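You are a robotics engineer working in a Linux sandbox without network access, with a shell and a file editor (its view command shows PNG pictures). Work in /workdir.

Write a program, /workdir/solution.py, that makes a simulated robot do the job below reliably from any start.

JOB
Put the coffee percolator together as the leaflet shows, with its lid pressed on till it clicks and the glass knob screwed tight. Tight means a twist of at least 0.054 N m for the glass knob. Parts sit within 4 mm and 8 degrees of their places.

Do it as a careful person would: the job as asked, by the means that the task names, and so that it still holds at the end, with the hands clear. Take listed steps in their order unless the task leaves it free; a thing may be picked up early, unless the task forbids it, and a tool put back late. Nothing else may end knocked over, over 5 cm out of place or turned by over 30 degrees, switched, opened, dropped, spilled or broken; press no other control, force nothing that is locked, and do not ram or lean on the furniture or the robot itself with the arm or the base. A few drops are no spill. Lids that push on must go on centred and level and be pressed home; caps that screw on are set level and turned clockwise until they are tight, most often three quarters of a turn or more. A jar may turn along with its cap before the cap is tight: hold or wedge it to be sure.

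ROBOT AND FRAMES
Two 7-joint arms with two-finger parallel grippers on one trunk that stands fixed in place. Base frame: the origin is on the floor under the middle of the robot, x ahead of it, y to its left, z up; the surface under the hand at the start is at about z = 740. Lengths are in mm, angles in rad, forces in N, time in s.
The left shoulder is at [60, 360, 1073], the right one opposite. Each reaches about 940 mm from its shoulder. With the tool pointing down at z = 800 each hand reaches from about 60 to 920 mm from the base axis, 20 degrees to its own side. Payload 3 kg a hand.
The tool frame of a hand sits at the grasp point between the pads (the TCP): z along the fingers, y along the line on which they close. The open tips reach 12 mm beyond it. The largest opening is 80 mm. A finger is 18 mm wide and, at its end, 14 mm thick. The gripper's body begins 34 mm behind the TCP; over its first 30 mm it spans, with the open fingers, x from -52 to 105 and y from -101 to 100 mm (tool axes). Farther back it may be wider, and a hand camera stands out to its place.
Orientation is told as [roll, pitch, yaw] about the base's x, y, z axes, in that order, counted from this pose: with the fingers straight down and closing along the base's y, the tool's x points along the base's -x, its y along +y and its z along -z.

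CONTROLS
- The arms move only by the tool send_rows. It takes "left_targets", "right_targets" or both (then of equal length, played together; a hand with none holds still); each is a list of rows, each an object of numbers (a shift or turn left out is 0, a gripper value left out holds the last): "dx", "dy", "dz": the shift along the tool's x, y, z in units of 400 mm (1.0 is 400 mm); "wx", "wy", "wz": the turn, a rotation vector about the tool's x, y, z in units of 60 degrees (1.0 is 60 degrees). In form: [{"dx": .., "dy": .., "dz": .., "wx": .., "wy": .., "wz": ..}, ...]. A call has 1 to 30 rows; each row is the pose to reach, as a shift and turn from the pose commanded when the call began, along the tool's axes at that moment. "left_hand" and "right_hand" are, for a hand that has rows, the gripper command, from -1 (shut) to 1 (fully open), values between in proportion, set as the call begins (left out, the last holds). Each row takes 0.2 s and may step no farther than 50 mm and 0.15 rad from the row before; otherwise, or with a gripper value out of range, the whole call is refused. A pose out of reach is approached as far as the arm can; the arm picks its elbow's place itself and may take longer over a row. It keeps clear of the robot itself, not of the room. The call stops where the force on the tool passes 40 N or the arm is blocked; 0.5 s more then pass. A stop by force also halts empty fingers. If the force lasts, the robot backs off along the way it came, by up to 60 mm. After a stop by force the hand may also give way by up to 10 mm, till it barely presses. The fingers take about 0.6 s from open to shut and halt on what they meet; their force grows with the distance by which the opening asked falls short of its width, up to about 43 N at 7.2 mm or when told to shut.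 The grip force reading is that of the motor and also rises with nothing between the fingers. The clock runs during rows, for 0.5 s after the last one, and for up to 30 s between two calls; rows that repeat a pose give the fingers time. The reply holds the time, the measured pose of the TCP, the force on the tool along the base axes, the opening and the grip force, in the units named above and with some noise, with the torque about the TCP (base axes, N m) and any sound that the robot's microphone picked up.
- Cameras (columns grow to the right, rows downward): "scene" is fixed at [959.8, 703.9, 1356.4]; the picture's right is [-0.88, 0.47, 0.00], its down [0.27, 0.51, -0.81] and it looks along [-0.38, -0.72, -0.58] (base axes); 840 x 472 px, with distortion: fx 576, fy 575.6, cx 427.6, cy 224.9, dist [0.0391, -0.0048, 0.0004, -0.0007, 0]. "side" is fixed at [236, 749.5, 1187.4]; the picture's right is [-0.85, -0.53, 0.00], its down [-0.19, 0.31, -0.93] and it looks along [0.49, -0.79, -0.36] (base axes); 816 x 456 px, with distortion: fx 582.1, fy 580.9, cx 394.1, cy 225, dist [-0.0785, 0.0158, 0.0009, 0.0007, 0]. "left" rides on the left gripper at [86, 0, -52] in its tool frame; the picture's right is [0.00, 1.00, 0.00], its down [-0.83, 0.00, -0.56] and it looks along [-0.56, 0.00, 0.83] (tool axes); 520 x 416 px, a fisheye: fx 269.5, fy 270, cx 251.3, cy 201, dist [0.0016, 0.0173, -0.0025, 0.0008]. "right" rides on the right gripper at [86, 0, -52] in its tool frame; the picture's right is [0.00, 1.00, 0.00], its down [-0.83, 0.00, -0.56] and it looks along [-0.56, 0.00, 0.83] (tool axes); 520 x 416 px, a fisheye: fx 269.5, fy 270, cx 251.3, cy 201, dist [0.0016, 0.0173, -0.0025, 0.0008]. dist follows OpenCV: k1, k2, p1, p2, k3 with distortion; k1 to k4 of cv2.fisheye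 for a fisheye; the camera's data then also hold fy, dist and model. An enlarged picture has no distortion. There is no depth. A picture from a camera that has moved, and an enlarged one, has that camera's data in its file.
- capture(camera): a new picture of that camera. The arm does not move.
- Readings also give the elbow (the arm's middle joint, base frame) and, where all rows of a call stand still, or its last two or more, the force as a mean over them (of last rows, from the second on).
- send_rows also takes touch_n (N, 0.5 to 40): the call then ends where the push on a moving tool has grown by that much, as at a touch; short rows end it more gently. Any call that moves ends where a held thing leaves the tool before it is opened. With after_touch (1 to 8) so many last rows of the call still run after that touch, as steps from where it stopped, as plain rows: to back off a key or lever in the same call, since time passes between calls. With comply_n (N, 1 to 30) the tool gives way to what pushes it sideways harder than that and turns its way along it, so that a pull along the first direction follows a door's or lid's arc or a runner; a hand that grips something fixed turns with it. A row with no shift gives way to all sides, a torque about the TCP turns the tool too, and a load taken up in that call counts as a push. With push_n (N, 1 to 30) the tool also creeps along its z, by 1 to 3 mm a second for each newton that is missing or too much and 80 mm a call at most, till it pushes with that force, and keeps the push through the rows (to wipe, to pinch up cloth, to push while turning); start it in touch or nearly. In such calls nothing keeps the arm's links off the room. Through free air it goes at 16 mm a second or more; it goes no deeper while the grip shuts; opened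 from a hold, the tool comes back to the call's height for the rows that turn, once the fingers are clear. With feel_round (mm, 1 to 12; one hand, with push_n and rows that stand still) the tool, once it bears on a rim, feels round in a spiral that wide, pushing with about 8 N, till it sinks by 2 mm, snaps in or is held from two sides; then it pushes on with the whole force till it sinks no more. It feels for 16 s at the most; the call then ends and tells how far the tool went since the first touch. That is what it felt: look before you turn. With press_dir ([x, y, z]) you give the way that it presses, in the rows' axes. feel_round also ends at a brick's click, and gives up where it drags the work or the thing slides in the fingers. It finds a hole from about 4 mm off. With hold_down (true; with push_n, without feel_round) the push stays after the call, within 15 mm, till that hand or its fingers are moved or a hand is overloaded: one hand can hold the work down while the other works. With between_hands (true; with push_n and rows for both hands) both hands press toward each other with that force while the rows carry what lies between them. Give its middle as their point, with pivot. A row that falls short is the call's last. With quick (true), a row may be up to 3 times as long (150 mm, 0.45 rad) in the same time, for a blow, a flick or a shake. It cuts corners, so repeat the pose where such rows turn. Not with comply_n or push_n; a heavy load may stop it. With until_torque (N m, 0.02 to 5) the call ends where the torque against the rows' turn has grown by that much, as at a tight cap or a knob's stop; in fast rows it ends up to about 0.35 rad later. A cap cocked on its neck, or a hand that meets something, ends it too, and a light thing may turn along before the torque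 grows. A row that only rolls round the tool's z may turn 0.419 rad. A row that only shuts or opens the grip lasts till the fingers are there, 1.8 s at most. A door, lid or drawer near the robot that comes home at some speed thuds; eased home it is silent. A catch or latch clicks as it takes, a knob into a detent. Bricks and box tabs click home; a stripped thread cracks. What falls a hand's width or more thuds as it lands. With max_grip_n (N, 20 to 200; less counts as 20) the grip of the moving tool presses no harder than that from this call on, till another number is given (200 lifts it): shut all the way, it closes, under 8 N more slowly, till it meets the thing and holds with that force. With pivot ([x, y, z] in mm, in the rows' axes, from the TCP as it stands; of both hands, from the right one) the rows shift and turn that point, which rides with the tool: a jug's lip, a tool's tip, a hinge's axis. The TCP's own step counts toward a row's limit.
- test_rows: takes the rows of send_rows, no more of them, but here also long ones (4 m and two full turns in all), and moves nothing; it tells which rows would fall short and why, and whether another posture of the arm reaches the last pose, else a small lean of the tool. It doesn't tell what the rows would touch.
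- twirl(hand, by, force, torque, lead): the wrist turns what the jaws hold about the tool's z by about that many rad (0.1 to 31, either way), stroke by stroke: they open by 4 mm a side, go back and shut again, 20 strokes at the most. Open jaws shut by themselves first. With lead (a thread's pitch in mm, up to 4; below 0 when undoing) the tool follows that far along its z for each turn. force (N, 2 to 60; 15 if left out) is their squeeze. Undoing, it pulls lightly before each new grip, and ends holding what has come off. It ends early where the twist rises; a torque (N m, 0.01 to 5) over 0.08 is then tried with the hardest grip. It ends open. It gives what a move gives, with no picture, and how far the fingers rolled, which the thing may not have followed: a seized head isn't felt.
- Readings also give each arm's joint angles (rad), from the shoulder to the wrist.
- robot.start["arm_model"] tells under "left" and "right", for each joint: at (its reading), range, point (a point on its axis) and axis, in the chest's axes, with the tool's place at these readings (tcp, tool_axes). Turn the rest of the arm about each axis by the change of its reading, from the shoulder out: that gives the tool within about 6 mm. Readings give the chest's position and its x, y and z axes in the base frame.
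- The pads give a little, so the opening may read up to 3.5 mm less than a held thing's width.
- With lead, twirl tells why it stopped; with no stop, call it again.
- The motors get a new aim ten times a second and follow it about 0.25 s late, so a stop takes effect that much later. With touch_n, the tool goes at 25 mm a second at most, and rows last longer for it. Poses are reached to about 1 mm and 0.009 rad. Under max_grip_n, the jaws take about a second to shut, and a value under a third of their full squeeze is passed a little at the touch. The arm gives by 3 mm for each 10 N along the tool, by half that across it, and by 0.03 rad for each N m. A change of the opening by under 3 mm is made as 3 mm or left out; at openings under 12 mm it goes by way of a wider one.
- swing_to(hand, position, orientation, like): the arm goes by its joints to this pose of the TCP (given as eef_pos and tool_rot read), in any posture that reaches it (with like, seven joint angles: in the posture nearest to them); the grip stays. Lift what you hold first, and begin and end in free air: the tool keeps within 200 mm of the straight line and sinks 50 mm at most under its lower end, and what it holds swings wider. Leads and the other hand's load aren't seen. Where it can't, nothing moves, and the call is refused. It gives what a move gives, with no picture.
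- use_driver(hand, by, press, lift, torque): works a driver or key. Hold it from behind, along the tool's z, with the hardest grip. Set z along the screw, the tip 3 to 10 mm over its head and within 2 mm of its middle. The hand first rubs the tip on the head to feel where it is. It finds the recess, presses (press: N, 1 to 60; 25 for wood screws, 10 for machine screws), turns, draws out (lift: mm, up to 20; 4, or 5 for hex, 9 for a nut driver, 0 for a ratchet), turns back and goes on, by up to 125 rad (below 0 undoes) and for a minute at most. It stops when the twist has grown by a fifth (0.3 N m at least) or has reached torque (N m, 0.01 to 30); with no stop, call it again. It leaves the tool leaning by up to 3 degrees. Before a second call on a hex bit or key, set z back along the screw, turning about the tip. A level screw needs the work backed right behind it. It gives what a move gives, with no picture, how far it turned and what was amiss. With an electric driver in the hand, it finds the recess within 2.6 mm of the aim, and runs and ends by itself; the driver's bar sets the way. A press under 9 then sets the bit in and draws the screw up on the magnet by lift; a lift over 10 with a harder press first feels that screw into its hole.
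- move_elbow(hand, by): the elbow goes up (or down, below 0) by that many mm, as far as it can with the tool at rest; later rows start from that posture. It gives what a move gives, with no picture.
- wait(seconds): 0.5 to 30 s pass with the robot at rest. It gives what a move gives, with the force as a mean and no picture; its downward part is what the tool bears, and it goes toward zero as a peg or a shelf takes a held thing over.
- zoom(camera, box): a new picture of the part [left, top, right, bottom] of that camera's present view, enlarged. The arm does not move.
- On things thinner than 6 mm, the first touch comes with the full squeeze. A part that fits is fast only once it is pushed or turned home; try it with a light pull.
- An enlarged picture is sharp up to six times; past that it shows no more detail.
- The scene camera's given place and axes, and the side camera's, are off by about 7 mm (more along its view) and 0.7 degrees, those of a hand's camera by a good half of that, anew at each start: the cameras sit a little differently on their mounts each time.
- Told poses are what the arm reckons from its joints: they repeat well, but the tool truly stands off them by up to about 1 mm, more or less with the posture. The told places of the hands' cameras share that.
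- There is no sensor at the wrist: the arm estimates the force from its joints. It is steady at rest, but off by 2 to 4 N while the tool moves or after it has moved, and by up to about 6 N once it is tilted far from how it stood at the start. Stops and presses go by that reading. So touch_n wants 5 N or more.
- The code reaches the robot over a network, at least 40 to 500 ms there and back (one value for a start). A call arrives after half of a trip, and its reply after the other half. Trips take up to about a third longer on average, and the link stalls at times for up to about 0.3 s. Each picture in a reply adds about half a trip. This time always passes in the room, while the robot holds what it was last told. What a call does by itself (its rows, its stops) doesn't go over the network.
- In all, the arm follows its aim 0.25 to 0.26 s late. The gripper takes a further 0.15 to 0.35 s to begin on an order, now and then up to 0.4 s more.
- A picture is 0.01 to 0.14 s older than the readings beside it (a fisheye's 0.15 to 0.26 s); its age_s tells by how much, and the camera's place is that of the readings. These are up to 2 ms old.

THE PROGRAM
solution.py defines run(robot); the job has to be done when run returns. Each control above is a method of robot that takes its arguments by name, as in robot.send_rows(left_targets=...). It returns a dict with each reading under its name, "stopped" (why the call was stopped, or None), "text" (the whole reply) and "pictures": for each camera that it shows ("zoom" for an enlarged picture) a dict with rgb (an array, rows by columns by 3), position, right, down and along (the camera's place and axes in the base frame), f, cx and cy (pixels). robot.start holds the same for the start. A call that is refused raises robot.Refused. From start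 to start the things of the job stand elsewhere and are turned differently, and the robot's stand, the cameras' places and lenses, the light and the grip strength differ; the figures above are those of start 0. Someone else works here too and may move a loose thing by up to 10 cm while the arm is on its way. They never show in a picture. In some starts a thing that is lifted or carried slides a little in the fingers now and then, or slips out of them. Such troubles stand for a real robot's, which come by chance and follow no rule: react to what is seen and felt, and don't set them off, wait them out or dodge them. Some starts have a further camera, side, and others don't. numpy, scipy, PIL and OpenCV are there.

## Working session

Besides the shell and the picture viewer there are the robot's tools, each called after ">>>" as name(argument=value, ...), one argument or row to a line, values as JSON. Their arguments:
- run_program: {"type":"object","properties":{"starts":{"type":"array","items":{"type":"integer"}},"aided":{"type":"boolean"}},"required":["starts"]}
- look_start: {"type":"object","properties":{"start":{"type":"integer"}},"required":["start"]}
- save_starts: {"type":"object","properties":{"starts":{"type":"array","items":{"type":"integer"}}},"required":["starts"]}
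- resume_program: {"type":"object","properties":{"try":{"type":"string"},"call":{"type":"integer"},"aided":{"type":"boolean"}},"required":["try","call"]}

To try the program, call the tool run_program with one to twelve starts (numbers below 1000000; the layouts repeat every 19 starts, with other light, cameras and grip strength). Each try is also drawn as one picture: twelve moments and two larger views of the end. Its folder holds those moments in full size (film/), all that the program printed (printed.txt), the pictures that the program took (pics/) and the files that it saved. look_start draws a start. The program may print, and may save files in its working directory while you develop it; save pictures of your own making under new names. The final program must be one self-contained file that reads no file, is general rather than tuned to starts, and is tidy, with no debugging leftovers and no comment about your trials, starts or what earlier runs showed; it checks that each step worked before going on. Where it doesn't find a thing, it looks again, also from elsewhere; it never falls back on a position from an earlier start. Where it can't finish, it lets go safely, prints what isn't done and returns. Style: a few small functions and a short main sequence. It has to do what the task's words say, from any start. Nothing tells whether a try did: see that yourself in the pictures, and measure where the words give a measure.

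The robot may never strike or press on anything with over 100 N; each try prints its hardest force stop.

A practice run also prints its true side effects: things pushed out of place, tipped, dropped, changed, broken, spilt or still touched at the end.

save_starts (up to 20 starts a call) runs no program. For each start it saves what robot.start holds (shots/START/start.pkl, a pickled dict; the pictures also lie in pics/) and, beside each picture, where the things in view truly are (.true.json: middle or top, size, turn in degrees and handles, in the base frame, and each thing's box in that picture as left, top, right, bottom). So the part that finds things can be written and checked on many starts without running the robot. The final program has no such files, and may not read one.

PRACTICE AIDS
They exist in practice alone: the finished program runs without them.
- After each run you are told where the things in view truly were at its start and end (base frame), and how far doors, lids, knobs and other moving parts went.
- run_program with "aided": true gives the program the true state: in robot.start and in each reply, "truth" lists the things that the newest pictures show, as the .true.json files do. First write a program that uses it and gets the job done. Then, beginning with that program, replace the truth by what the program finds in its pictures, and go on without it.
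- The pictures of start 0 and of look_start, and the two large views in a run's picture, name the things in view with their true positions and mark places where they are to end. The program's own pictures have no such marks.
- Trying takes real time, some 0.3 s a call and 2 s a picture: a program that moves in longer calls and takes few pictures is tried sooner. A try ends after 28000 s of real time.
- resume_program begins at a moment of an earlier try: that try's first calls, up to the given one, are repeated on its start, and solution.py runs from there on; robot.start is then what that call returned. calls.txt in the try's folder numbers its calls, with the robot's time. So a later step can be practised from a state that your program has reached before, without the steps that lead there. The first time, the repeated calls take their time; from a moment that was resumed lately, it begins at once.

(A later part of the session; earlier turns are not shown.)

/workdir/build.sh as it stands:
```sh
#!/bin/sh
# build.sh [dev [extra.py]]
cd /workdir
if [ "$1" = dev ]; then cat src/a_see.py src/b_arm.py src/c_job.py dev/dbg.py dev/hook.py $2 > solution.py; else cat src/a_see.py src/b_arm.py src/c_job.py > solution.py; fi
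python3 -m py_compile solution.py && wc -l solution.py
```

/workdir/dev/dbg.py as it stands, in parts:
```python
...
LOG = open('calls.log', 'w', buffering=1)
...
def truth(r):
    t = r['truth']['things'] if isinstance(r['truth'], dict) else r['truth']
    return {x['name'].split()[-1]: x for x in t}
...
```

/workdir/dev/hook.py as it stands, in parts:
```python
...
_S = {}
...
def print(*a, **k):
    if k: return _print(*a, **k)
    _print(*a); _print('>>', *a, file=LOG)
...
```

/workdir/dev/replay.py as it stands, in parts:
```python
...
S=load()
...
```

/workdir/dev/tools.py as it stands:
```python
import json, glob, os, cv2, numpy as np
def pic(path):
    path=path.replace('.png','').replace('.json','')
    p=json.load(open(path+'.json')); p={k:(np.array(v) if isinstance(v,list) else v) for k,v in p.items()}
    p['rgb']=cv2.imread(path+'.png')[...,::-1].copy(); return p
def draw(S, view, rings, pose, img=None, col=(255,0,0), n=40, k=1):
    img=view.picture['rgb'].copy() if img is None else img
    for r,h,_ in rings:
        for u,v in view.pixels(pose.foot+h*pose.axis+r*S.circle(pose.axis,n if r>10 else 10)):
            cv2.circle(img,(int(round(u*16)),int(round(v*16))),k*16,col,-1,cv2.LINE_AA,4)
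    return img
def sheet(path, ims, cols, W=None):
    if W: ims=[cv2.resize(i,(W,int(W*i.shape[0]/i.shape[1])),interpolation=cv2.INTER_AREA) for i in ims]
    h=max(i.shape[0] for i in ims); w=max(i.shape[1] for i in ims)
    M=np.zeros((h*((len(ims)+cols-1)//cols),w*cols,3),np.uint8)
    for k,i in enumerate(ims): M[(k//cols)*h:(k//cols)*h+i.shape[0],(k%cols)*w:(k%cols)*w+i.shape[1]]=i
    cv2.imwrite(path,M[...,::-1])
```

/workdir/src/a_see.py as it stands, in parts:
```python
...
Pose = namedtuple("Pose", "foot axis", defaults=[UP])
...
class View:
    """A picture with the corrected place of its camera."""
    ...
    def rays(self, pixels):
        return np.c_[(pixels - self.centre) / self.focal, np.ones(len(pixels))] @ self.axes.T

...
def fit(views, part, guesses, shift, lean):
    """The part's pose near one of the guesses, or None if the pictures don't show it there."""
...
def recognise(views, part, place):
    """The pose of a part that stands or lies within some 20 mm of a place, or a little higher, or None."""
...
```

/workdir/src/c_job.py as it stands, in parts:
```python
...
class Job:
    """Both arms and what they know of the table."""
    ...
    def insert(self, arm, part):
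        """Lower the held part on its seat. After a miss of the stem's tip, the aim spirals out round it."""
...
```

>>> run_program(
  starts=[131,132,133,134,135,136,137,138,139,140,141,142],
  aided=false,
)

```text
start 131: the program ran to its end; ended at 574 s after 355 calls; force stops 0; side effects: none; picture: runs/029_start131/film.png
truly, at the start (base frame, mm): percolator pot middle [583.0, 144.0, 807.0], turned -39.0 degrees; pump stem middle [586.0, 438.0, 810.0], turned -90.0 degrees; coffee basket middle [710.0, 439.0, 767.0], turned -90.0 degrees; spreader plate middle [574.0, -133.0, 751.0], turned -86.0 degrees; percolator lid middle [706.0, -159.0, 760.0], turned -86.0 degrees; glass knob middle [530.0, -253.0, 761.0], turned -116.0 degrees; lid tray middle [645.0, -163.0, 745.0], turned -86.0 degrees; pump tray middle [648.0, 438.0, 745.0], turned -90.0 degrees
truly, at the end (base frame, mm): percolator pot middle [588.0, 137.0, 807.0], turned -66.0 degrees; pump stem middle [585.0, 143.0, 810.0], turned -116.0 degrees; coffee basket middle [585.0, 142.0, 829.0], turned -117.0 degrees; spreader plate middle [585.0, 142.0, 859.0], turned -114.0 degrees; percolator lid middle [585.0, 143.0, 883.0], turned -116.0 degrees; glass knob middle [585.0, 143.0, 908.0], turned 134.0 degrees; pump tray middle [648.0, 438.0, 745.0], turned -90.0 degrees
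Done: calibrate the left camera
Done: calibrate the right camera
Done: put in the pump stem
Done: put in the basket
Done: put in the spreader plate
Done: put in the lid
Done: screw on the glass knob

start 132: the program ran to its end; ended at 577 s after 388 calls; force stops 0; side effects: none; picture: runs/029_start132/film.png
truly, at the start (base frame, mm): percolator pot middle [627.0, -21.0, 807.0], turned 157.0 degrees; pump stem middle [589.0, 329.0, 810.0], turned -91.0 degrees; coffee basket middle [713.0, 327.0, 767.0], turned -91.0 degrees; spreader plate middle [586.0, -280.0, 751.0], turned -85.0 degrees; percolator lid middle [719.0, -304.0, 760.0], turned -85.0 degrees; glass knob middle [411.0, -319.0, 757.0], turned 167.0 degrees; lid tray middle [657.0, -309.0, 745.0], turned -85.0 degrees; pump tray middle [651.0, 328.0, 745.0], turned -91.0 degrees; percolator leaflet middle [921.0, -82.0, 873.0], turned -90.0 degrees
truly, at the end (base frame, mm): percolator pot middle [635.0, -12.0, 807.0], turned 138.0 degrees; pump stem middle [639.0, -18.0, 810.0], turned -109.0 degrees; coffee basket middle [639.0, -17.0, 829.0], turned -109.0 degrees; spreader plate middle [639.0, -17.0, 859.0], turned -106.0 degrees; percolator lid middle [640.0, -17.0, 883.0], turned -109.0 degrees; glass knob middle [640.0, -17.0, 908.0], turned 148.0 degrees; pump tray middle [651.0, 328.0, 745.0], turned -91.0 degrees; lid tray middle [657.0, -309.0, 745.0], turned -85.0 degrees
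Done: calibrate the left camera
Done: calibrate the right camera
Done: put in the pump stem
Done: put in the basket
Trying again: the spreader plate is no longer where it was
Done: put in the spreader plate
Done: put in the lid
Done: screw on the glass knob

start 133: the program ran to its end; ended at 605 s after 384 calls; force stops 0; side effects: none; picture: runs/029_start133/film.png
truly, at the start (base frame, mm): percolator pot middle [632.0, 116.0, 807.0], turned 159.0 degrees; pump stem middle [636.0, 326.0, 810.0], turned -91.0 degrees; coffee basket middle [760.0, 324.0, 767.0], turned -91.0 degrees; spreader plate middle [630.0, -162.0, 751.0], turned -95.0 degrees; percolator lid middle [756.0, -207.0, 760.0], turned -95.0 degrees; glass knob middle [630.0, -259.0, 761.0], turned -95.0 degrees; pump tray middle [698.0, 325.0, 745.0], turned -91.0 degrees; lid tray middle [695.0, -202.0, 745.0], turned -95.0 degrees
truly, at the end (base frame, mm): percolator pot middle [647.0, 113.0, 807.0], turned 132.0 degrees; pump stem middle [652.0, 108.0, 810.0], turned -118.0 degrees; coffee basket middle [651.0, 108.0, 829.0], turned -50.0 degrees; spreader plate middle [652.0, 108.0, 859.0], turned -117.0 degrees; percolator lid middle [652.0, 108.0, 883.0], turned -116.0 degrees; glass knob middle [652.0, 108.0, 908.0], turned -93.0 degrees; pump tray middle [698.0, 325.0, 745.0], turned -91.0 degrees
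Done: calibrate the left camera
Done: calibrate the right camera
Done: put in the pump stem
Trying again: the basket is no longer where it was
Done: put in the basket
Done: put in the spreader plate
Done: put in the lid
Done: screw on the glass knob

start 134: the program ran to its end; ended at 705 s after 393 calls; force stops 0; side effects: none; picture: runs/029_start134/film.png
truly, at the start (base frame, mm): percolator pot middle [700.0, -47.0, 807.0], turned 160.0 degrees; pump stem middle [584.0, 206.0, 810.0], turned -88.0 degrees; coffee basket middle [708.0, 210.0, 767.0], turned -88.0 degrees; spreader plate middle [579.0, -286.0, 751.0], turned -88.0 degrees; percolator lid middle [710.0, -316.0, 760.0], turned -88.0 degrees; glass knob middle [622.0, -393.0, 761.0], turned 128.0 degrees; lid tray middle [648.0, -318.0, 745.0], turned -88.0 degrees; pump tray middle [646.0, 208.0, 745.0], turned -88.0 degrees
truly, at the end (base frame, mm): percolator pot middle [708.0, -44.0, 807.0], turned 137.0 degrees; pump stem middle [712.0, -50.0, 810.0], turned -111.0 degrees; coffee basket middle [713.0, -50.0, 829.0], turned -112.0 degrees; spreader plate middle [712.0, -50.0, 859.0], turned -112.0 degrees; percolator lid middle [713.0, -49.0, 883.0], turned -113.0 degrees; glass knob middle [713.0, -49.0, 908.0], turned 116.0 degrees; lid tray middle [648.0, -318.0, 745.0], turned -88.0 degrees
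Done: calibrate the left camera
Done: calibrate the right camera
Done: put in the pump stem
Trying again: the basket is no longer where it was
Done: put in the basket
Done: put in the spreader plate
Done: put in the lid
Done: screw on the glass knob

start 135: the program ran to its end; ended at 703 s after 451 calls; force stops 0; side effects: none; picture: runs/029_start135/film.png
truly, at the start (base frame, mm): percolator pot middle [762.0, 28.0, 807.0], turned -178.0 degrees; pump stem middle [639.0, 329.0, 810.0], turned -81.0 degrees; coffee basket middle [761.0, 349.0, 767.0], turned -81.0 degrees; spreader plate middle [627.0, -240.0, 751.0], turned -90.0 degrees; percolator lid middle [757.0, -275.0, 760.0], turned -90.0 degrees; glass knob middle [500.0, -307.0, 757.0], turned 85.0 degrees; pump tray middle [700.0, 339.0, 745.0], turned -81.0 degrees; lid tray middle [695.0, -275.0, 745.0], turned -90.0 degrees
truly, at the end (base frame, mm): percolator pot middle [754.0, 18.0, 807.0], turned 158.0 degrees; pump stem middle [759.0, 14.0, 810.0], turned -98.0 degrees; coffee basket middle [759.0, 14.0, 829.0], turned -113.0 degrees; spreader plate middle [759.0, 14.0, 859.0], turned -114.0 degrees; percolator lid middle [761.0, 15.0, 883.0], turned -114.0 degrees; glass knob middle [761.0, 15.0, 908.0], turned 60.0 degrees; pump tray middle [700.0, 339.0, 745.0], turned -81.0 degrees
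Done: calibrate the left camera
Done: calibrate the right camera
Done: put in the pump stem
Done: put in the basket
Trying again: the spreader plate stopped 20 mm off its seat
Done: put in the spreader plate
Done: put in the lid
Done: screw on the glass knob

start 136: the program ran to its end; ended at 713 s after 437 calls; force stops 0; side effects: none; picture: runs/029_start136/film.png
truly, at the start (base frame, mm): percolator pot middle [630.0, 134.0, 807.0], turned -140.0 degrees; pump stem middle [636.0, 388.0, 810.0], turned -76.0 degrees; coffee basket middle [757.0, 419.0, 767.0], turned -76.0 degrees; spreader plate middle [621.0, -119.0, 751.0], turned -85.0 degrees; percolator lid middle [753.0, -141.0, 760.0], turned -85.0 degrees; glass knob middle [629.0, -294.0, 757.0], turned 31.0 degrees; lid tray middle [692.0, -147.0, 745.0], turned -85.0 degrees; pump tray middle [696.0, 403.0, 745.0], turned -76.0 degrees
truly, at the end (base frame, mm): percolator pot middle [641.0, 136.0, 807.0], turned -180.0 degrees; pump stem middle [646.0, 135.0, 810.0], turned -116.0 degrees; coffee basket middle [646.0, 135.0, 829.0], turned -116.0 degrees; spreader plate middle [646.0, 135.0, 859.0], turned -129.0 degrees; percolator lid middle [648.0, 136.0, 883.0], turned -130.0 degrees; glass knob middle [648.0, 136.0, 908.0], turned -9.0 degrees; pump tray middle [696.0, 403.0, 745.0], turned -76.0 degrees
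Done: calibrate the left camera
Done: calibrate the right camera
Done: put in the pump stem
Done: put in the basket
Trying again: the spreader plate slipped out of the fingers
Trying again: the spreader plate stopped 4 mm off its seat
Done: put in the spreader plate
Done: put in the lid
Done: screw on the glass knob

start 137: the program ran to its end; ended at 641 s after 403 calls; force stops 0; side effects: none; picture: runs/029_start137/film.png
truly, at the start (base frame, mm): percolator pot middle [683.0, 115.0, 807.0], turned 107.0 degrees; pump stem middle [584.0, 399.0, 810.0], turned -98.0 degrees; coffee basket middle [707.0, 381.0, 767.0], turned -98.0 degrees; spreader plate middle [582.0, -113.0, 751.0], turned -91.0 degrees; percolator lid middle [711.0, -151.0, 760.0], turned -91.0 degrees; glass knob middle [536.0, -207.0, 761.0], turned -108.0 degrees; pump tray middle [646.0, 390.0, 745.0], turned -98.0 degrees; lid tray middle [649.0, -150.0, 745.0], turned -91.0 degrees
truly, at the end (base frame, mm): percolator pot middle [692.0, 109.0, 807.0], turned 84.0 degrees; pump stem middle [691.0, 99.0, 810.0], turned -130.0 degrees; coffee basket middle [691.0, 99.0, 829.0], turned -116.0 degrees; spreader plate middle [691.0, 98.0, 859.0], turned -114.0 degrees; percolator lid middle [691.0, 101.0, 883.0], turned -115.0 degrees; glass knob middle [691.0, 101.0, 908.0], turned 178.0 degrees; pump tray middle [646.0, 390.0, 745.0], turned -98.0 degrees
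Done: calibrate the left camera
Done: calibrate the right camera
Trying again: the pump stem slipped out of the fingers
Done: put in the pump stem
Done: put in the basket
Trying again: the spreader plate slipped out of the fingers
Done: put in the spreader plate
Done: put in the lid
Done: screw on the glass knob

start 138: the program ran to its end; ended at 616 s after 388 calls; force stops 0; side effects: none; picture: runs/029_start138/film.png
truly, at the start (base frame, mm): percolator pot middle [653.0, 19.0, 807.0], turned -3.0 degrees; pump stem middle [580.0, 338.0, 810.0], turned -95.0 degrees; coffee basket middle [704.0, 328.0, 767.0], turned -95.0 degrees; spreader plate middle [589.0, -174.0, 751.0], turned -89.0 degrees; percolator lid middle [719.0, -207.0, 760.0], turned -89.0 degrees; glass knob middle [417.0, -203.0, 757.0], turned 142.0 degrees; pump tray middle [642.0, 333.0, 745.0], turned -95.0 degrees; lid tray middle [658.0, -208.0, 745.0], turned -89.0 degrees
truly, at the end (base frame, mm): percolator pot middle [661.0, 10.0, 807.0], turned -23.0 degrees; pump stem middle [654.0, 10.0, 810.0], turned -118.0 degrees; coffee basket middle [654.0, 9.0, 829.0], turned -112.0 degrees; spreader plate middle [654.0, 9.0, 859.0], turned 160.0 degrees; percolator lid middle [654.0, 12.0, 883.0], turned -110.0 degrees; glass knob middle [654.0, 12.0, 908.0], turned 125.0 degrees; pump tray middle [642.0, 333.0, 745.0], turned -95.0 degrees
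Done: calibrate the left camera
Done: calibrate the right camera
Done: put in the pump stem
Done: put in the basket
Trying again: the spreader plate slipped out of the fingers
Done: put in the spreader plate
Done: put in the lid
Done: screw on the glass knob

start 139: the program ran to its end; ended at 638 s after 380 calls; force stops 0; side effects: none; picture: runs/029_start139/film.png
truly, at the start (base frame, mm): percolator pot middle [688.0, 164.0, 807.0], turned 76.0 degrees; pump stem middle [584.0, 412.0, 810.0], turned -96.0 degrees; coffee basket middle [707.0, 399.0, 767.0], turned -96.0 degrees; spreader plate middle [577.0, -90.0, 751.0], turned -90.0 degrees; percolator lid middle [707.0, -125.0, 760.0], turned -90.0 degrees; glass knob middle [535.0, -174.0, 761.0], turned -99.0 degrees; lid tray middle [645.0, -125.0, 745.0], turned -90.0 degrees
truly, at the end (base frame, mm): percolator pot middle [678.0, 143.0, 807.0], turned 54.0 degrees; pump stem middle [673.0, 137.0, 810.0], turned -122.0 degrees; coffee basket middle [673.0, 136.0, 829.0], turned -114.0 degrees; spreader plate middle [673.0, 137.0, 859.0], turned -112.0 degrees; percolator lid middle [674.0, 137.0, 883.0], turned -113.0 degrees; glass knob middle [674.0, 137.0, 908.0], turned -122.0 degrees; pump tray middle [645.0, 405.0, 745.0], turned -96.0 degrees
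truly, parts that move: brown shipping carton back wall turns from 90 (shut) to 0 (open) degrees: 178 at the start, 178 to 178 on the way, 178 at the end
Done: calibrate the left camera
Done: calibrate the right camera
Done: put in the pump stem
Done: put in the basket
Done: put in the spreader plate
Done: put in the lid
Done: screw on the glass knob

start 140: the program ran to its end; ended at 665 s after 407 calls; force stops 0; side effects: none; picture: runs/029_start140/film.png
truly, at the start (base frame, mm): percolator pot middle [756.0, 92.0, 807.0], turned 133.0 degrees; pump stem middle [683.0, 325.0, 810.0], turned -90.0 degrees; coffee basket middle [807.0, 325.0, 767.0], turned -90.0 degrees; spreader plate middle [677.0, -190.0, 751.0], turned -90.0 degrees; percolator lid middle [807.0, -225.0, 760.0], turned -90.0 degrees; glass knob middle [578.0, -218.0, 757.0], turned 80.0 degrees; lid tray middle [745.0, -225.0, 745.0], turned -90.0 degrees; percolator leaflet middle [996.0, 44.0, 873.0], turned -91.0 degrees; pump tray middle [745.0, 325.0, 745.0], turned -90.0 degrees
truly, at the end (base frame, mm): percolator pot middle [728.0, 69.0, 807.0], turned 114.0 degrees; pump stem middle [732.0, 62.0, 810.0], turned -110.0 degrees; coffee basket middle [732.0, 63.0, 829.0], turned -108.0 degrees; spreader plate middle [731.0, 62.0, 859.0], turned -109.0 degrees; percolator lid middle [731.0, 62.0, 883.0], turned -109.0 degrees; glass knob middle [731.0, 62.0, 908.0], turned 58.0 degrees
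Done: calibrate the left camera
Done: calibrate the right camera
Trying again: the pump stem slipped out of the fingers
Done: put in the pump stem
Trying again: the basket is no longer where it was
Done: put in the basket
Done: put in the spreader plate
Done: put in the lid
Done: screw on the glass knob

start 141: the program ran to its end; ended at 585 s after 385 calls; force stops 0; side effects: none; picture: runs/029_start141/film.png
truly, at the start (base frame, mm): percolator pot middle [677.0, 4.0, 807.0], turned -6.0 degrees; pump stem middle [590.0, 285.0, 810.0], turned -72.0 degrees; coffee basket middle [708.0, 323.0, 767.0], turned -72.0 degrees; spreader plate middle [583.0, -285.0, 751.0], turned -94.0 degrees; percolator lid middle [710.0, -329.0, 760.0], turned -94.0 degrees; glass knob middle [603.0, -398.0, 761.0], turned -120.0 degrees; pump tray middle [649.0, 304.0, 745.0], turned -72.0 degrees; lid tray middle [648.0, -325.0, 745.0], turned -94.0 degrees
truly, at the end (base frame, mm): percolator pot middle [681.0, -2.0, 807.0], turned -27.0 degrees; pump stem middle [675.0, 2.0, 810.0], turned -97.0 degrees; coffee basket middle [676.0, 2.0, 829.0], turned -113.0 degrees; spreader plate middle [676.0, 1.0, 859.0], turned -112.0 degrees; percolator lid middle [675.0, 2.0, 883.0], turned -112.0 degrees; glass knob middle [675.0, 2.0, 908.0], turned -138.0 degrees; lid tray middle [648.0, -325.0, 745.0], turned -94.0 degrees; pump tray middle [649.0, 304.0, 745.0], turned -72.0 degrees
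Done: calibrate the left camera
Done: calibrate the right camera
Trying again: the pump stem is no longer where it was
Done: put in the pump stem
Done: put in the basket
Done: put in the spreader plate
Done: put in the lid
Done: screw on the glass knob

start 142: the program ran to its end; ended at 675 s after 374 calls; force stops 0; side effects: none; picture: runs/029_start142/film.png
truly, at the start (base frame, mm): percolator pot middle [656.0, 42.0, 807.0], turned -14.0 degrees; pump stem middle [635.0, 296.0, 810.0], turned -94.0 degrees; coffee basket middle [758.0, 287.0, 767.0], turned -94.0 degrees; spreader plate middle [627.0, -240.0, 751.0], turned -90.0 degrees; percolator lid middle [757.0, -275.0, 760.0], turned -90.0 degrees; glass knob middle [537.0, -285.0, 757.0], turned 28.0 degrees; pump tray middle [697.0, 291.0, 745.0], turned -94.0 degrees; lid tray middle [695.0, -275.0, 745.0], turned -90.0 degrees
truly, at the end (base frame, mm): percolator pot middle [662.0, 38.0, 807.0], turned -38.0 degrees; pump stem middle [656.0, 41.0, 810.0], turned -119.0 degrees; coffee basket middle [656.0, 41.0, 829.0], turned -114.0 degrees; spreader plate middle [656.0, 41.0, 859.0], turned -113.0 degrees; percolator lid middle [656.0, 42.0, 883.0], turned -113.0 degrees; glass knob middle [656.0, 42.0, 908.0], turned 2.0 degrees
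Done: calibrate the left camera
Done: calibrate the right camera
Done: put in the pump stem
Done: put in the basket
Done: put in the spreader plate
Done: put in the lid
Done: screw on the glass knob
```

```bash
cd /workdir && for s in 135 136 137 138; do echo == $s; ls runs/029_start$s/pics | grep png | tr '\n' ' '; echo; grep -v send_rows runs/029_start$s/calls.txt | tr '\n' ';'; echo; done; cat dev/replay.py | head -60
```

```text
== 135
000_left.png 000_right.png 000_scene.png 000_side.png 004_left.png 009_right.png 014_zoom.png 018_zoom.png 021_zoom.png 025_zoom.png 028_zoom.png 032_zoom.png 035_zoom.png 040_zoom.png 044_zoom.png 047_zoom.png 051_zoom.png 054_zoom.png 058_zoom.png 063_left.png 068_right.png 073_zoom.png 076_zoom.png 081_zoom.png 096_zoom.png 101_zoom.png 115_zoom.png 119_zoom.png 133_zoom.png 136_left.png 141_right.png 145_zoom.png 150_zoom.png 160_zoom.png 163_zoom.png 180_zoom.png 183_left.png 187_right.png 191_zoom.png 195_zoom.png 208_zoom.png 212_zoom.png 221_zoom.png 224_zoom.png 237_zoom.png 240_zoom.png 251_zoom.png 257_left.png 261_right.png 264_zoom.png 269_zoom.png 280_zoom.png 283_zoom.png 300_left.png 304_right.png 308_zoom.png 311_zoom.png 317_zoom.png 320_zoom.png 325_zoom.png 329_zoom.png 334_left.png 338_right.png 342_zoom.png 346_zoom.png 349_zoom.png 352_zoom.png 355_zoom.png 358_zoom.png 364_zoom.png 372_zoom.png 386_zoom.png 398_zoom.png 412_zoom.png 425_zoom.png 437_zoom.png 450_zoom.png 463_zoom.png 476_zoom.png 489_zoom.png 493_zoom.png 
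4 4.8 s capture;8 9.8 s capture;12 17.1 s zoom;15 19.2 s zoom;18 21.3 s zoom;21 25.2 s zoom;24 28.2 s zoom;27 32.0 s zoom;30 35.2 s zoom;34 44.4 s zoom;37 46.4 s zoom;40 50.3 s zoom;43 53.4 s zoom;46 57.2 s zoom;49 60.3 s zoom;53 68.0 s capture;57 73.6 s capture;61 79.7 s zoom;64 83.3 s zoom;68 93.3 s zoom;80 109.2 s zoom;84 118.4 s zoom;95 140.7 s zoom;98 144.2 s zoom;110 166.4 s zoom;113 170.4 s capture;117 175.6 s capture;121 182.2 s zoom;125 190.4 s zoom;134 203.9 s zoom;137 206.7 s zoom;152 228.7 s zoom;155 232.8 s capture;159 237.7 s capture;162 240.7 s zoom;166 248.2 s zoom;177 269.9 s zoom;181 278.9 s zoom;189 291.1 s zoom;192 294.0 s zoom;204 309.8 s zoom;207 312.5 s zoom;217 328.0 s zoom;222 336.2 s capture;226 341.0 s capture;229 344.8 s zoom;233 353.2 s zoom;244 368.5 s zoom;247 371.5 s zoom;262 398.4 s capture;266 403.3 s capture;270 409.6 s zoom;273 413.2 s zoom;278 424.3 s zoom;281 427.9 s zoom;286 439.2 s zoom;289 442.8 s zoom;294 453.6 s capture;298 461.4 s capture;302 465.1 s zoom;305 468.8 s zoom;308 474.2 s zoom;311 477.8 s zoom;314 483.2 s zoom;317 486.9 s zoom;322 500.1 s zoom;330 513.3 s zoom;343 533.9 s zoom;355 554.4 s zoom;368 575.9 s zoom;380 596.9 s zoom;392 616.2 s zoom;404 634.0 s zoom;417 652.6 s zoom;429 670.0 s zoom;442 688.6 s zoom;445 690.7 s zoom;
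== 136
000_left.png 000_right.png 000_scene.png 000_side.png 005_left.png 010_right.png 015_zoom.png 018_zoom.png 022_zoom.png 025_zoom.png 029_zoom.png 032_zoom.png 038_zoom.png 041_zoom.png 045_zoom.png 048_zoom.png 052_zoom.png 055_zoom.png 060_left.png 065_right.png 070_zoom.png 074_zoom.png 079_zoom.png 089_zoom.png 093_zoom.png 108_zoom.png 112_left.png 116_right.png 121_zoom.png 126_zoom.png 140_zoom.png 143_zoom.png 157_zoom.png 160_left.png 164_right.png 168_zoom.png 172_zoom.png 188_zoom.png 193_zoom.png 200_zoom.png 204_zoom.png 223_zoom.png 226_zoom.png 243_zoom.png 248_left.png 253_right.png 257_zoom.png 261_zoom.png 271_zoom.png 274_zoom.png 301_left.png 305_right.png 308_zoom.png 312_zoom.png 316_zoom.png 326_zoom.png 341_zoom.png 355_zoom.png 367_zoom.png 380_zoom.png 398_zoom.png 416_zoom.png 434_zoom.png 446_zoom.png 459_zoom.png 477_zoom.png 480_zoom.png 
4 5.7 s capture;8 11.4 s capture;12 18.6 s zoom;15 21.2 s zoom;18 25.7 s zoom;21 29.3 s zoom;24 33.8 s zoom;27 37.5 s zoom;31 47.1 s zoom;34 49.7 s zoom;37 54.1 s zoom;40 57.7 s zoom;43 62.1 s zoom;46 65.7 s zoom;50 74.0 s capture;54 79.6 s capture;58 86.2 s zoom;61 90.5 s zoom;65 101.3 s zoom;73 114.4 s zoom;76 117.6 s zoom;89 142.2 s zoom;92 146.0 s capture;96 151.7 s capture;100 158.8 s zoom;104 168.3 s zoom;116 186.5 s zoom;119 189.8 s zoom;131 210.8 s zoom;134 214.6 s capture;138 220.5 s capture;141 224.4 s zoom;145 234.7 s zoom;159 255.6 s zoom;163 265.8 s zoom;170 278.1 s zoom;173 281.4 s zoom;191 306.0 s zoom;194 309.4 s zoom;209 331.8 s zoom;214 341.4 s capture;218 347.1 s capture;222 352.9 s zoom;226 362.0 s zoom;235 376.9 s zoom;238 380.2 s zoom;263 420.4 s capture;267 426.1 s capture;270 429.4 s zoom;273 433.6 s zoom;277 446.6 s zoom;286 462.4 s zoom;300 486.7 s zoom;313 510.7 s zoom;325 532.9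 s zoom;337 555.8 s zoom;354 582.5 s zoom;371 607.6 s zoom;388 633.2 s zoom;400 653.1 s zoom;412 673.1 s zoom;429 698.4 s zoom;432 701.0 s zoom;
== 137
000_left.png 000_right.png 000_scene.png 000_side.png 005_left.png 010_right.png 015_zoom.png 018_zoom.png 022_zoom.png 025_zoom.png 029_zoom.png 032_zoom.png 038_zoom.png 041_zoom.png 045_zoom.png 048_zoom.png 052_zoom.png 055_zoom.png 060_left.png 065_right.png 070_zoom.png 074_zoom.png 079_zoom.png 089_zoom.png 093_zoom.png 098_zoom.png 109_zoom.png 112_zoom.png 127_zoom.png 130_left.png 135_right.png 139_zoom.png 144_zoom.png 152_zoom.png 156_zoom.png 169_zoom.png 173_left.png 177_right.png 180_zoom.png 185_zoom.png 196_zoom.png 200_zoom.png 214_zoom.png 217_zoom.png 231_zoom.png 235_left.png 240_right.png 243_zoom.png 247_zoom.png 255_zoom.png 258_zoom.png 280_left.png 284_right.png 287_zoom.png 290_zoom.png 295_zoom.png 304_zoom.png 324_zoom.png 343_zoom.png 357_zoom.png 370_zoom.png 383_zoom.png 396_zoom.png 408_zoom.png 424_zoom.png 442_zoom.png 445_zoom.png 
4 5.7 s capture;8 11.2 s capture;12 18.7 s zoom;15 21.1 s zoom;18 25.2 s zoom;21 28.8 s zoom;24 32.9 s zoom;27 36.4 s zoom;31 45.5 s zoom;34 47.9 s zoom;37 52.0 s zoom;40 55.4 s zoom;43 59.6 s zoom;46 63.1 s zoom;50 70.9 s capture;54 76.4 s capture;58 82.3 s zoom;61 86.3 s zoom;65 96.9 s zoom;73 108.8 s zoom;76 112.7 s zoom;80 123.0 s zoom;89 137.1 s zoom;92 140.1 s zoom;104 162.7 s zoom;107 166.4 s capture;111 171.7 s capture;115 178.9 s zoom;119 187.6 s zoom;126 199.5 s zoom;129 202.6 s zoom;141 222.9 s zoom;144 226.8 s capture;148 232.0 s capture;151 235.7 s zoom;155 245.2 s zoom;165 260.4 s zoom;169 269.8 s zoom;181 287.1 s zoom;184 290.1 s zoom;197 309.3 s zoom;201 317.0 s capture;205 322.4 s capture;208 326.5 s zoom;212 335.4 s zoom;219 347.2 s zoom;222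 350.1 s zoom;242 383.8 s capture;246 389.2 s capture;249 392.1 s zoom;252 396.1 s zoom;256 406.8 s zoom;265 421.3 s zoom;284 450.0 s zoom;301 477.0 s zoom;315 501.5 s zoom;327 523.5 s zoom;339 543.7 s zoom;351 563.0 s zoom;363 581.7 s zoom;378 603.5 s zoom;395 627.8 s zoom;398 630.1 s zoom;
== 138
000_left.png 000_right.png 000_scene.png 000_side.png 004_left.png 010_right.png 015_zoom.png 018_zoom.png 022_zoom.png 025_zoom.png 029_zoom.png 032_zoom.png 038_zoom.png 041_zoom.png 045_zoom.png 048_zoom.png 052_zoom.png 055_zoom.png 060_left.png 065_right.png 070_zoom.png 074_zoom.png 079_zoom.png 094_zoom.png 098_zoom.png 116_zoom.png 119_left.png 124_right.png 129_zoom.png 134_zoom.png 148_zoom.png 151_zoom.png 168_zoom.png 171_left.png 176_right.png 179_zoom.png 184_zoom.png 193_zoom.png 196_zoom.png 201_zoom.png 208_zoom.png 212_zoom.png 225_zoom.png 229_left.png 234_right.png 237_zoom.png 241_zoom.png 254_zoom.png 258_zoom.png 273_left.png 277_right.png 280_zoom.png 284_zoom.png 288_zoom.png 296_zoom.png 312_zoom.png 330_zoom.png 345_zoom.png 358_zoom.png 370_zoom.png 383_zoom.png 396_zoom.png 413_zoom.png 426_zoom.png 429_zoom.png 
4 5.0 s capture;8 10.3 s capture;12 17.6 s zoom;15 20.1 s zoom;18 24.3 s zoom;21 27.7 s zoom;24 31.8 s zoom;27 35.2 s zoom;31 45.4 s zoom;34 47.8 s zoom;37 51.9 s zoom;40 55.2 s zoom;43 59.4 s zoom;46 62.8 s zoom;50 70.2 s capture;54 75.8 s capture;58 81.6 s zoom;61 85.5 s zoom;65 96.5 s zoom;77 113.7 s zoom;80 116.8 s zoom;95 143.0 s zoom;98 146.8 s capture;102 152.2 s capture;106 159.1 s zoom;110 167.7 s zoom;122 185.2 s zoom;125 188.3 s zoom;140 211.2 s zoom;143 215.2 s capture;147 220.5 s capture;150 224.0 s zoom;154 234.7 s zoom;162 247.5 s zoom;165 249.9 s zoom;169 261.0 s zoom;176 273.7 s zoom;179 277.0 s zoom;191 295.0 s zoom;195 302.4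 s capture;199 307.7 s capture;202 311.7 s zoom;206 320.8 s zoom;218 337.8 s zoom;221 340.9 s zoom;235 367.1 s capture;239 372.4 s capture;242 375.8 s zoom;245 379.7 s zoom;249 392.1 s zoom;256 404.4 s zoom;271 427.8 s zoom;288 455.2 s zoom;302 478.7 s zoom;314 500.5 s zoom;326 521.0 s zoom;338 539.9 s zoom;350 558.7 s zoom;367 582.2 s zoom;379 601.3 s zoom;382 603.6 s zoom;
import sys,glob,re,os,importlib.util; sys.path.insert(0,'/workdir/dev')
from tools import *
def load():
    src=''.join(open(f'/workdir/src/{n}.py').read() for n in ('a_see','b_arm','c_job'))
    import types; m=types.ModuleType('S'); exec(compile(src,'S','exec'),m.__dict__); return m
S=load()
np.set_printoptions(precision=2,suppress=True,linewidth=160)
def nums(s): return np.array([float(x) for x in re.findall(r'-?\d+\.?\d*(?:e-?\d+)?',s)])
PARTS={p.name:p for p in (S.STEM,S.BASKET,S.PLATE,S.LID,S.KNOB,S.STEM_TIP,S.POT)}
def fits(run):
    """yield dict(who, part, views, line, found, tcp, angles)"""
    L=open(f'/workdir/runs/{run}/calls.log').read().split('\n')
    Z=sorted(glob.glob(f'/workdir/runs/{run}/pics/*_zoom.png'),key=lambda p:int(os.path.basename(p).split('_')[0]))
    mounts={'left':np.zeros(6),'right':np.zeros(6)}; k=0; last=[]; tcp=None
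    for l in L:
        m=re.match(r'\s+MOUNT (\w+) (.*)',l)
        if m: mounts[m[1]]=nums(m[2])
        m=re.search(r'\| t[\d.]+ (\[.*?\]) (\[.*?\])',l)
        if m: tcp,ang=nums(m[1]),nums(m[2])
        m=re.match(r"#\d+ R\S+ zoom \{'camera': '(\w+)'",l)
        if m: last.append((Z[k],mounts[m[1]])); k+=1
        m=re.match(r'\s+FIT (\w+) (.*?) \[(.*?)\] \((.*)',l)
        if m:
            n=2 if m[1]=='recognise' and m[2] in('pump stem','glass knob') else 1
            a=re.findall(r'array\((\[.*?\])\)',m[4])
            t=re.search(r'truth (\[.*?\]) t(\d+)',l)
            yield dict(who=m[1],part=PARTS[m[2]],files=last[-n:],line=re.sub(r'\s+',' ',l.replace('array','')),scores=nums(m[3]),
                       found=None if 'None' in m[4] else S.Pose(nums(a[0]),S.unit(nums(a[1]))),guess=nums(a[0]),tcp=tcp,ang=ang,truth=(nums(t[1]),int(t[2])) if t else None,run=run)
def views(f): return [S.View(pic(p),m) for p,m in f['files']]
RUNS=[os.path.basename(r) for r in sorted(glob.glob('/workdir/runs/0*')) if int(os.path.basename(r)[:3])>=18 and os.path.exists(r+'/calls.log')]
```

View /workdir/runs/029_start138/film.png

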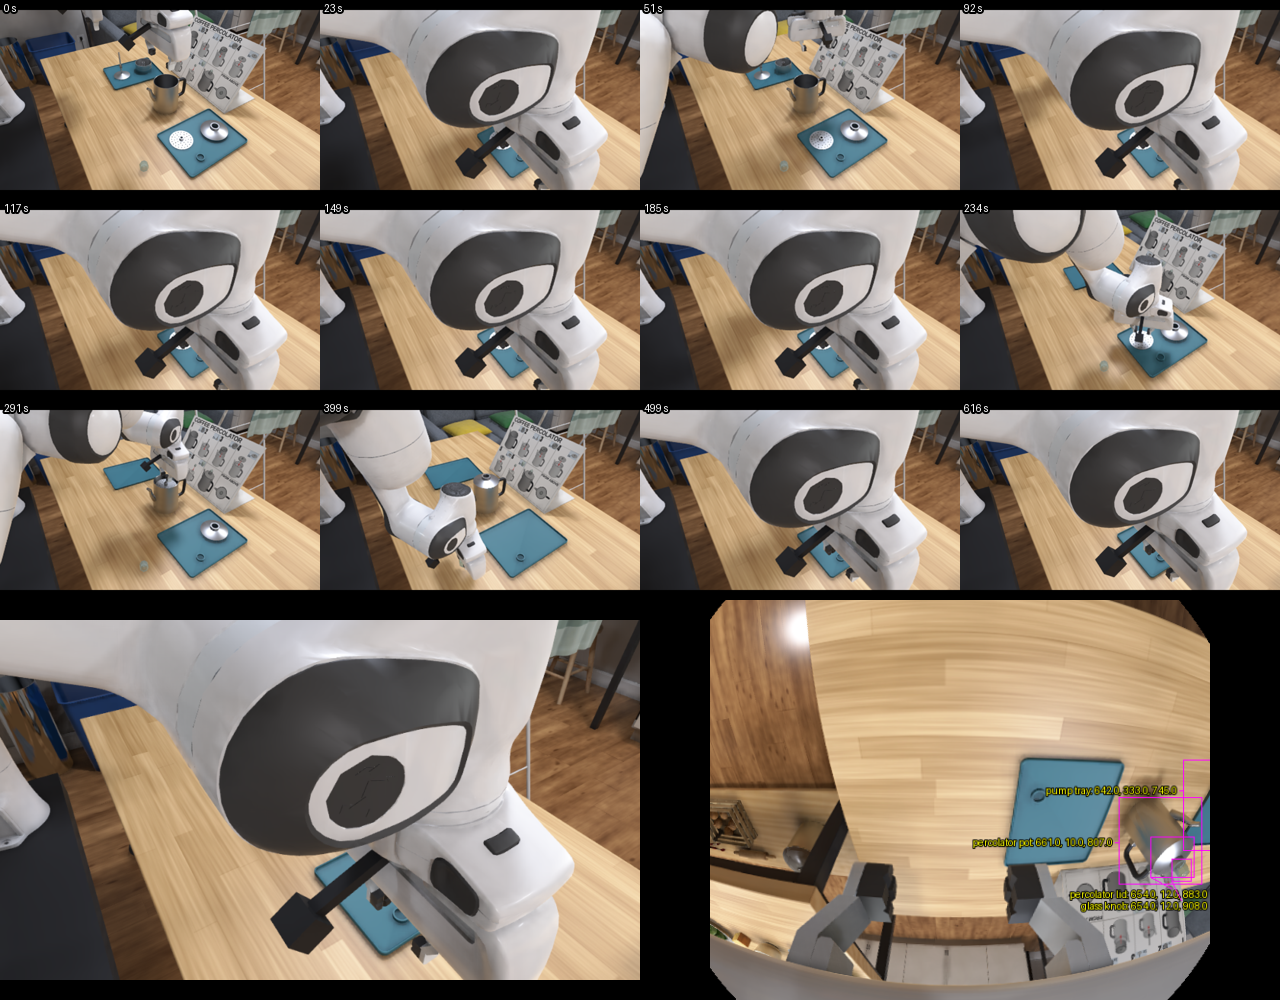

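```bash
cd /workdir && cat > dev/t_off.py <<'EOF'
import sys; sys.path.insert(0,'/workdir/dev')
from replay import *
from multiprocessing import Pool
def one(run):
    out=[]
    Z=sorted(glob.glob(f'/workdir/runs/{run}/pics/*_zoom.png'),key=lambda p:int(os.path.basename(p).split('_')[0]))
    for p in Z[12:]:
        v=S.View(pic(p),np.zeros(6))
        ray=v.rays(np.array([np.array(v.picture['rgb'].shape[1::-1])/2]))[0]
        place=v.origin+ray*(875-v.origin[2])/ray[2]; place[2]=740
        if abs(place[1]-POTS[run][1])>60 or abs(place[0]-POTS[run][0])>60 or v.origin[2]<1020: continue
        pot=S.recognise([v],S.POT,place)
        if not pot: continue
        c=pot.foot
        s=f'{os.path.basename(p)[:3]} pot {c.round(1)}'
        for part,seat in ((S.STEM_TIP,4),(S.BASKET,66),(S.PLATE,112)):
            q=S.fit([v],part,[S.Pose(c+seat*S.UP)],(7,7,0),0)
            if q: s+=f' | {part.name[:6]} {(q.foot-c)[:2].round(1)}'
        out.append(s)
    return run+'\n'+'\n'.join(out)
POTS={'029_start135':(762,20),'029_start136':(640,137),'029_start137':(688,104),'029_start138':(650,16)}
if __name__=='__main__':
    with Pool(4) as P:
        for r in P.map(one,list(POTS)): print(r)
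EOF
timeout 560 python3 dev/t_off.py
```

```text
029_start135
058 pot [768.2  30.9 738.3]
101 pot [766.3  28.8 738. ]
133 pot [768.7  29.5 735.2] | tip of [-0.4 -0.8]
180 pot [768.6  29.1 735.1] | basket [ 0.4 -1.7] | spread [-1.8 -1.4]
195 pot [768.9  29.2 735.3] | basket [-0. -2.] | spread [-2.1 -1.4]
251 pot [750.   21.8 738. ] | tip of [-5.1 -2.7] | spread [-1.1 -1.3]
386 pot [751.8  21.6 748.1]
398 pot [752.4  19.8 748.7]
412 pot [754.9  19.6 748. ]
425 pot [756.5  19.9 747.5]
437 pot [756.5  19.  748.3] | tip of [-2.4 -0.4]
450 pot [756.2  18.9 748.7]
463 pot [759.1  18.9 747.9]
476 pot [759.2  18.5 748.3]
493 pot [757.7  15.5 753.2]
029_start136
108 pot [642.  136.4 740.5] | tip of [ 0.7 -1. ]
140 pot [640.3 133.3 739. ] | tip of [3.3 1.1]
157 pot [641.8 137.1 740.8] | tip of [-4.3  5.1] | basket [ 0.5 -1.3] | spread [-4.2 -1.1]
243 pot [641.  126.3 736.9] | tip of [ 1.5 -4.5] | spread [-0.9  5.2]
341 pot [639.3 137.5 749.5]
355 pot [640.6 137.  749.6]
367 pot [643.  136.9 749.5]
380 pot [646.2 137.1 749.6] | tip of [-2.1 -1.1]
398 pot [647.1 136.7 749.8]
416 pot [647.1 136.4 749.6] | tip of [-2.1 -0.8]
434 pot [647.9 137.5 749.5] | tip of [-2.1 -1.3]
446 pot [648.7 137.9 749.8]
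459 pot [649.8 135.8 749.7]
477 pot [651.8 134.7 749.6]
480 pot [651.3 134.  749.7]
029_start137
127 pot [684.8 108.  741.6] | tip of [ 0.3 -1.2]
169 pot [679.7 108.7 740.9] | basket [ 5.9 -1.6] | spread [ 1.2 -1.7]
231 pot [683.8 102.2 739.2] | basket [ 4.7 -0.4] | spread [-0.3 -0.4]
324 pot [681.7 107.6 750.5] | tip of [-0.7 -1.8]
343 pot [683.3 107.3 750. ] | tip of [-1.1 -2.1]
357 pot [684.2 107.4 750.3] | tip of [-1.1 -2.8]
370 pot [684.7 106.9 750.3] | tip of [-0.7 -2.6]
383 pot [685.2 106.1 750.3]
396 pot [685.5 105.9 750.5]
408 pot [686.6 105.1 750.3]
445 pot [689.2 100.7 750.3] | tip of [-2.  -2.3]
029_start138
094 pot [642.4  14.1 745.2]
116 pot [642.9  14.4 746. ] | tip of [ 1.  -1.4]
148 pot [645.1   9.7 741.3] | tip of [0.4 0. ]
168 pot [642.8  14.9 745.9] | basket [-0.1 -1.1] | spread [-3.1 -0.9]
225 pot [636.8  18.4 739.6] | tip of [-2.3 -1.9] | spread [ 3.9 -0.3]
```

```bash
cd /workdir && cat > dev/x_off.py <<'EOF'


def _offsets(job, tag):
    T = truth(job.robot.capture(camera=job.last_arm.side))
    if 'pot' in T:
        y = np.radians(T['pot']['yaw']); c = np.array(T['pot']['centre'][:2]) - 7.2 * np.array([np.cos(y), np.sin(y)])
        print('  OFFS', tag, c.round(1), {n: ((np.array(T[n]['centre'][:2]) - c).round(1).tolist(), T[n]['tilt']) for n in ('stem', 'basket', 'plate', 'lid') if n in T and np.hypot(*(np.array(T[n]['centre'][:2]) - c)) < 30}, file=LOG)
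_fp = Job.find_pot
def _find_pot(self, arm):
    r = _fp(self, arm); self.last_arm = arm
    T = _S.get('truth') or {}
    if 'pot' in T:
        y = np.radians(T['pot']['yaw']); c = np.array(T['pot']['centre'][:2]) - 7.2 * np.array([np.cos(y), np.sin(y)])
        print('  OFFS', _inspect.stack()[1].function, c.round(1), r.round(1), {n: ((np.array(T[n]['centre'][:2]) - c).round(1).tolist(), T[n]['tilt']) for n in ('stem', 'basket', 'plate', 'lid') if n in T and np.hypot(*(np.array(T[n]['centre'][:2]) - c)) < 30}, file=LOG)
    return r
Job.find_pot = _find_pot
EOF
./build.sh dev dev/x_off.py
```

```text
942 solution.py
```

>>> run_program(
  starts=[135,136,137,138],
  aided=true,
)

```text
start 135: the program ran to its end; ended at 758 s after 494 calls; force stops 0; side effects: none; picture: runs/030_start135/film.png
truly, at the start (base frame, mm): percolator pot middle [762.0, 28.0, 807.0], turned -178.0 degrees; pump stem middle [639.0, 329.0, 810.0], turned -81.0 degrees; coffee basket middle [761.0, 349.0, 767.0], turned -81.0 degrees; spreader plate middle [627.0, -240.0, 751.0], turned -90.0 degrees; percolator lid middle [757.0, -275.0, 760.0], turned -90.0 degrees; glass knob middle [500.0, -307.0, 757.0], turned 85.0 degrees; pump tray middle [700.0, 339.0, 745.0], turned -81.0 degrees; lid tray middle [695.0, -275.0, 745.0], turned -90.0 degrees
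truly, at the end (base frame, mm): percolator pot middle [755.0, 19.0, 807.0], turned 156.0 degrees; pump stem middle [762.0, 16.0, 811.0], turned -101.0 degrees; coffee basket middle [761.0, 15.0, 829.0], turned -116.0 degrees; spreader plate middle [762.0, 15.0, 860.0], turned -115.0 degrees; percolator lid middle [761.0, 16.0, 883.0], turned -115.0 degrees; glass knob middle [761.0, 16.0, 908.0], turned 61.0 degrees; pump tray middle [700.0, 339.0, 745.0], turned -81.0 degrees
Done: calibrate the left camera
Done: calibrate the right camera
Done: put in the pump stem
Done: put in the basket
Done: put in the spreader plate
Done: put in the lid
top 0.1
Done: screw on the glass knob
real time 1630 cpu 47

start 136: the program ran to its end; ended at 742 s after 440 calls; force stops 0; side effects: none; picture: runs/030_start136/film.png
truly, at the start (base frame, mm): percolator pot middle [630.0, 134.0, 807.0], turned -140.0 degrees; pump stem middle [636.0, 388.0, 810.0], turned -76.0 degrees; coffee basket middle [757.0, 419.0, 767.0], turned -76.0 degrees; spreader plate middle [621.0, -119.0, 751.0], turned -85.0 degrees; percolator lid middle [753.0, -141.0, 760.0], turned -85.0 degrees; glass knob middle [629.0, -294.0, 757.0], turned 31.0 degrees; lid tray middle [692.0, -147.0, 745.0], turned -85.0 degrees; pump tray middle [696.0, 403.0, 745.0], turned -76.0 degrees
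truly, at the end (base frame, mm): percolator pot middle [636.0, 136.0, 807.0], turned 165.0 degrees; pump stem middle [643.0, 134.0, 810.0], turned -130.0 degrees; coffee basket middle [643.0, 135.0, 829.0], turned -144.0 degrees; spreader plate middle [643.0, 135.0, 859.0], turned -143.0 degrees; percolator lid middle [643.0, 134.0, 883.0], turned -146.0 degrees; glass knob middle [643.0, 134.0, 908.0], turned -32.0 degrees; pump tray middle [696.0, 403.0, 745.0], turned -76.0 degrees
Done: calibrate the left camera
Done: calibrate the right camera
Trying again: the pump stem is no longer where it was
Done: put in the pump stem
Trying again: the basket slipped out of the fingers
Done: put in the basket
Done: put in the spreader plate
Trying again: the lid slipped out of the fingers
Done: put in the lid
top -0.4
Done: screw on the glass knob
real time 1592 cpu 31

start 137: the program ran to its end; ended at 855 s after 507 calls; force stops 0; side effects: none; picture: runs/030_start137/film.png
truly, at the start (base frame, mm): percolator pot middle [683.0, 115.0, 807.0], turned 107.0 degrees; pump stem middle [584.0, 399.0, 810.0], turned -98.0 degrees; coffee basket middle [707.0, 381.0, 767.0], turned -98.0 degrees; spreader plate middle [582.0, -113.0, 751.0], turned -91.0 degrees; percolator lid middle [711.0, -151.0, 760.0], turned -91.0 degrees; glass knob middle [536.0, -207.0, 761.0], turned -108.0 degrees; pump tray middle [646.0, 390.0, 745.0], turned -98.0 degrees; lid tray middle [649.0, -150.0, 745.0], turned -91.0 degrees
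truly, at the end (base frame, mm): percolator pot middle [698.0, 110.0, 807.0], turned 81.0 degrees; pump stem middle [696.0, 102.0, 810.0], turned -127.0 degrees; coffee basket middle [696.0, 102.0, 829.0], turned -122.0 degrees; spreader plate middle [696.0, 101.0, 859.0], turned -117.0 degrees; percolator lid middle [697.0, 103.0, 883.0], turned -117.0 degrees; glass knob middle [697.0, 103.0, 908.0], turned 178.0 degrees; pump tray middle [646.0, 390.0, 745.0], turned -98.0 degrees
Done: calibrate the left camera
Done: calibrate the right camera
Done: put in the pump stem
Done: put in the basket
Done: put in the spreader plate
Done: put in the lid
Trying again: the glass knob slipped out of the fingers
top -7.9
Trying again: the glass knob slipped out of the fingers
top -8.2
Trying again: the glass knob slipped out of the fingers
top -7.5
Trying again: the glass knob lay awkwardly and had to be moved
top -5.3
top 1.2
Done: screw on the glass knob
real time 1778 cpu 35

start 138: the program ran to its end; ended at 624 s after 392 calls; force stops 0; side effects: none; picture: runs/030_start138/film.png
truly, at the start (base frame, mm): percolator pot middle [653.0, 19.0, 807.0], turned -3.0 degrees; pump stem middle [580.0, 338.0, 810.0], turned -95.0 degrees; coffee basket middle [704.0, 328.0, 767.0], turned -95.0 degrees; spreader plate middle [589.0, -174.0, 751.0], turned -89.0 degrees; percolator lid middle [719.0, -207.0, 760.0], turned -89.0 degrees; glass knob middle [417.0, -203.0, 757.0], turned 142.0 degrees; pump tray middle [642.0, 333.0, 745.0], turned -95.0 degrees; lid tray middle [658.0, -208.0, 745.0], turned -89.0 degrees
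truly, at the end (base frame, mm): percolator pot middle [659.0, 6.0, 807.0], turned -31.0 degrees; pump stem middle [653.0, 9.0, 810.0], turned -125.0 degrees; coffee basket middle [653.0, 8.0, 829.0], turned -119.0 degrees; spreader plate middle [653.0, 8.0, 859.0], turned 142.0 degrees; percolator lid middle [654.0, 10.0, 883.0], turned -117.0 degrees; glass knob middle [654.0, 10.0, 908.0], turned 132.0 degrees; pump tray middle [642.0, 333.0, 745.0], turned -95.0 degrees
Done: calibrate the left camera
Done: calibrate the right camera
Done: put in the pump stem
Done: put in the basket
Trying again: the spreader plate slipped out of the fingers
Done: put in the spreader plate
Done: put in the lid
top -0.2
Done: screw on the glass knob
real time 1397 cpu 25
```

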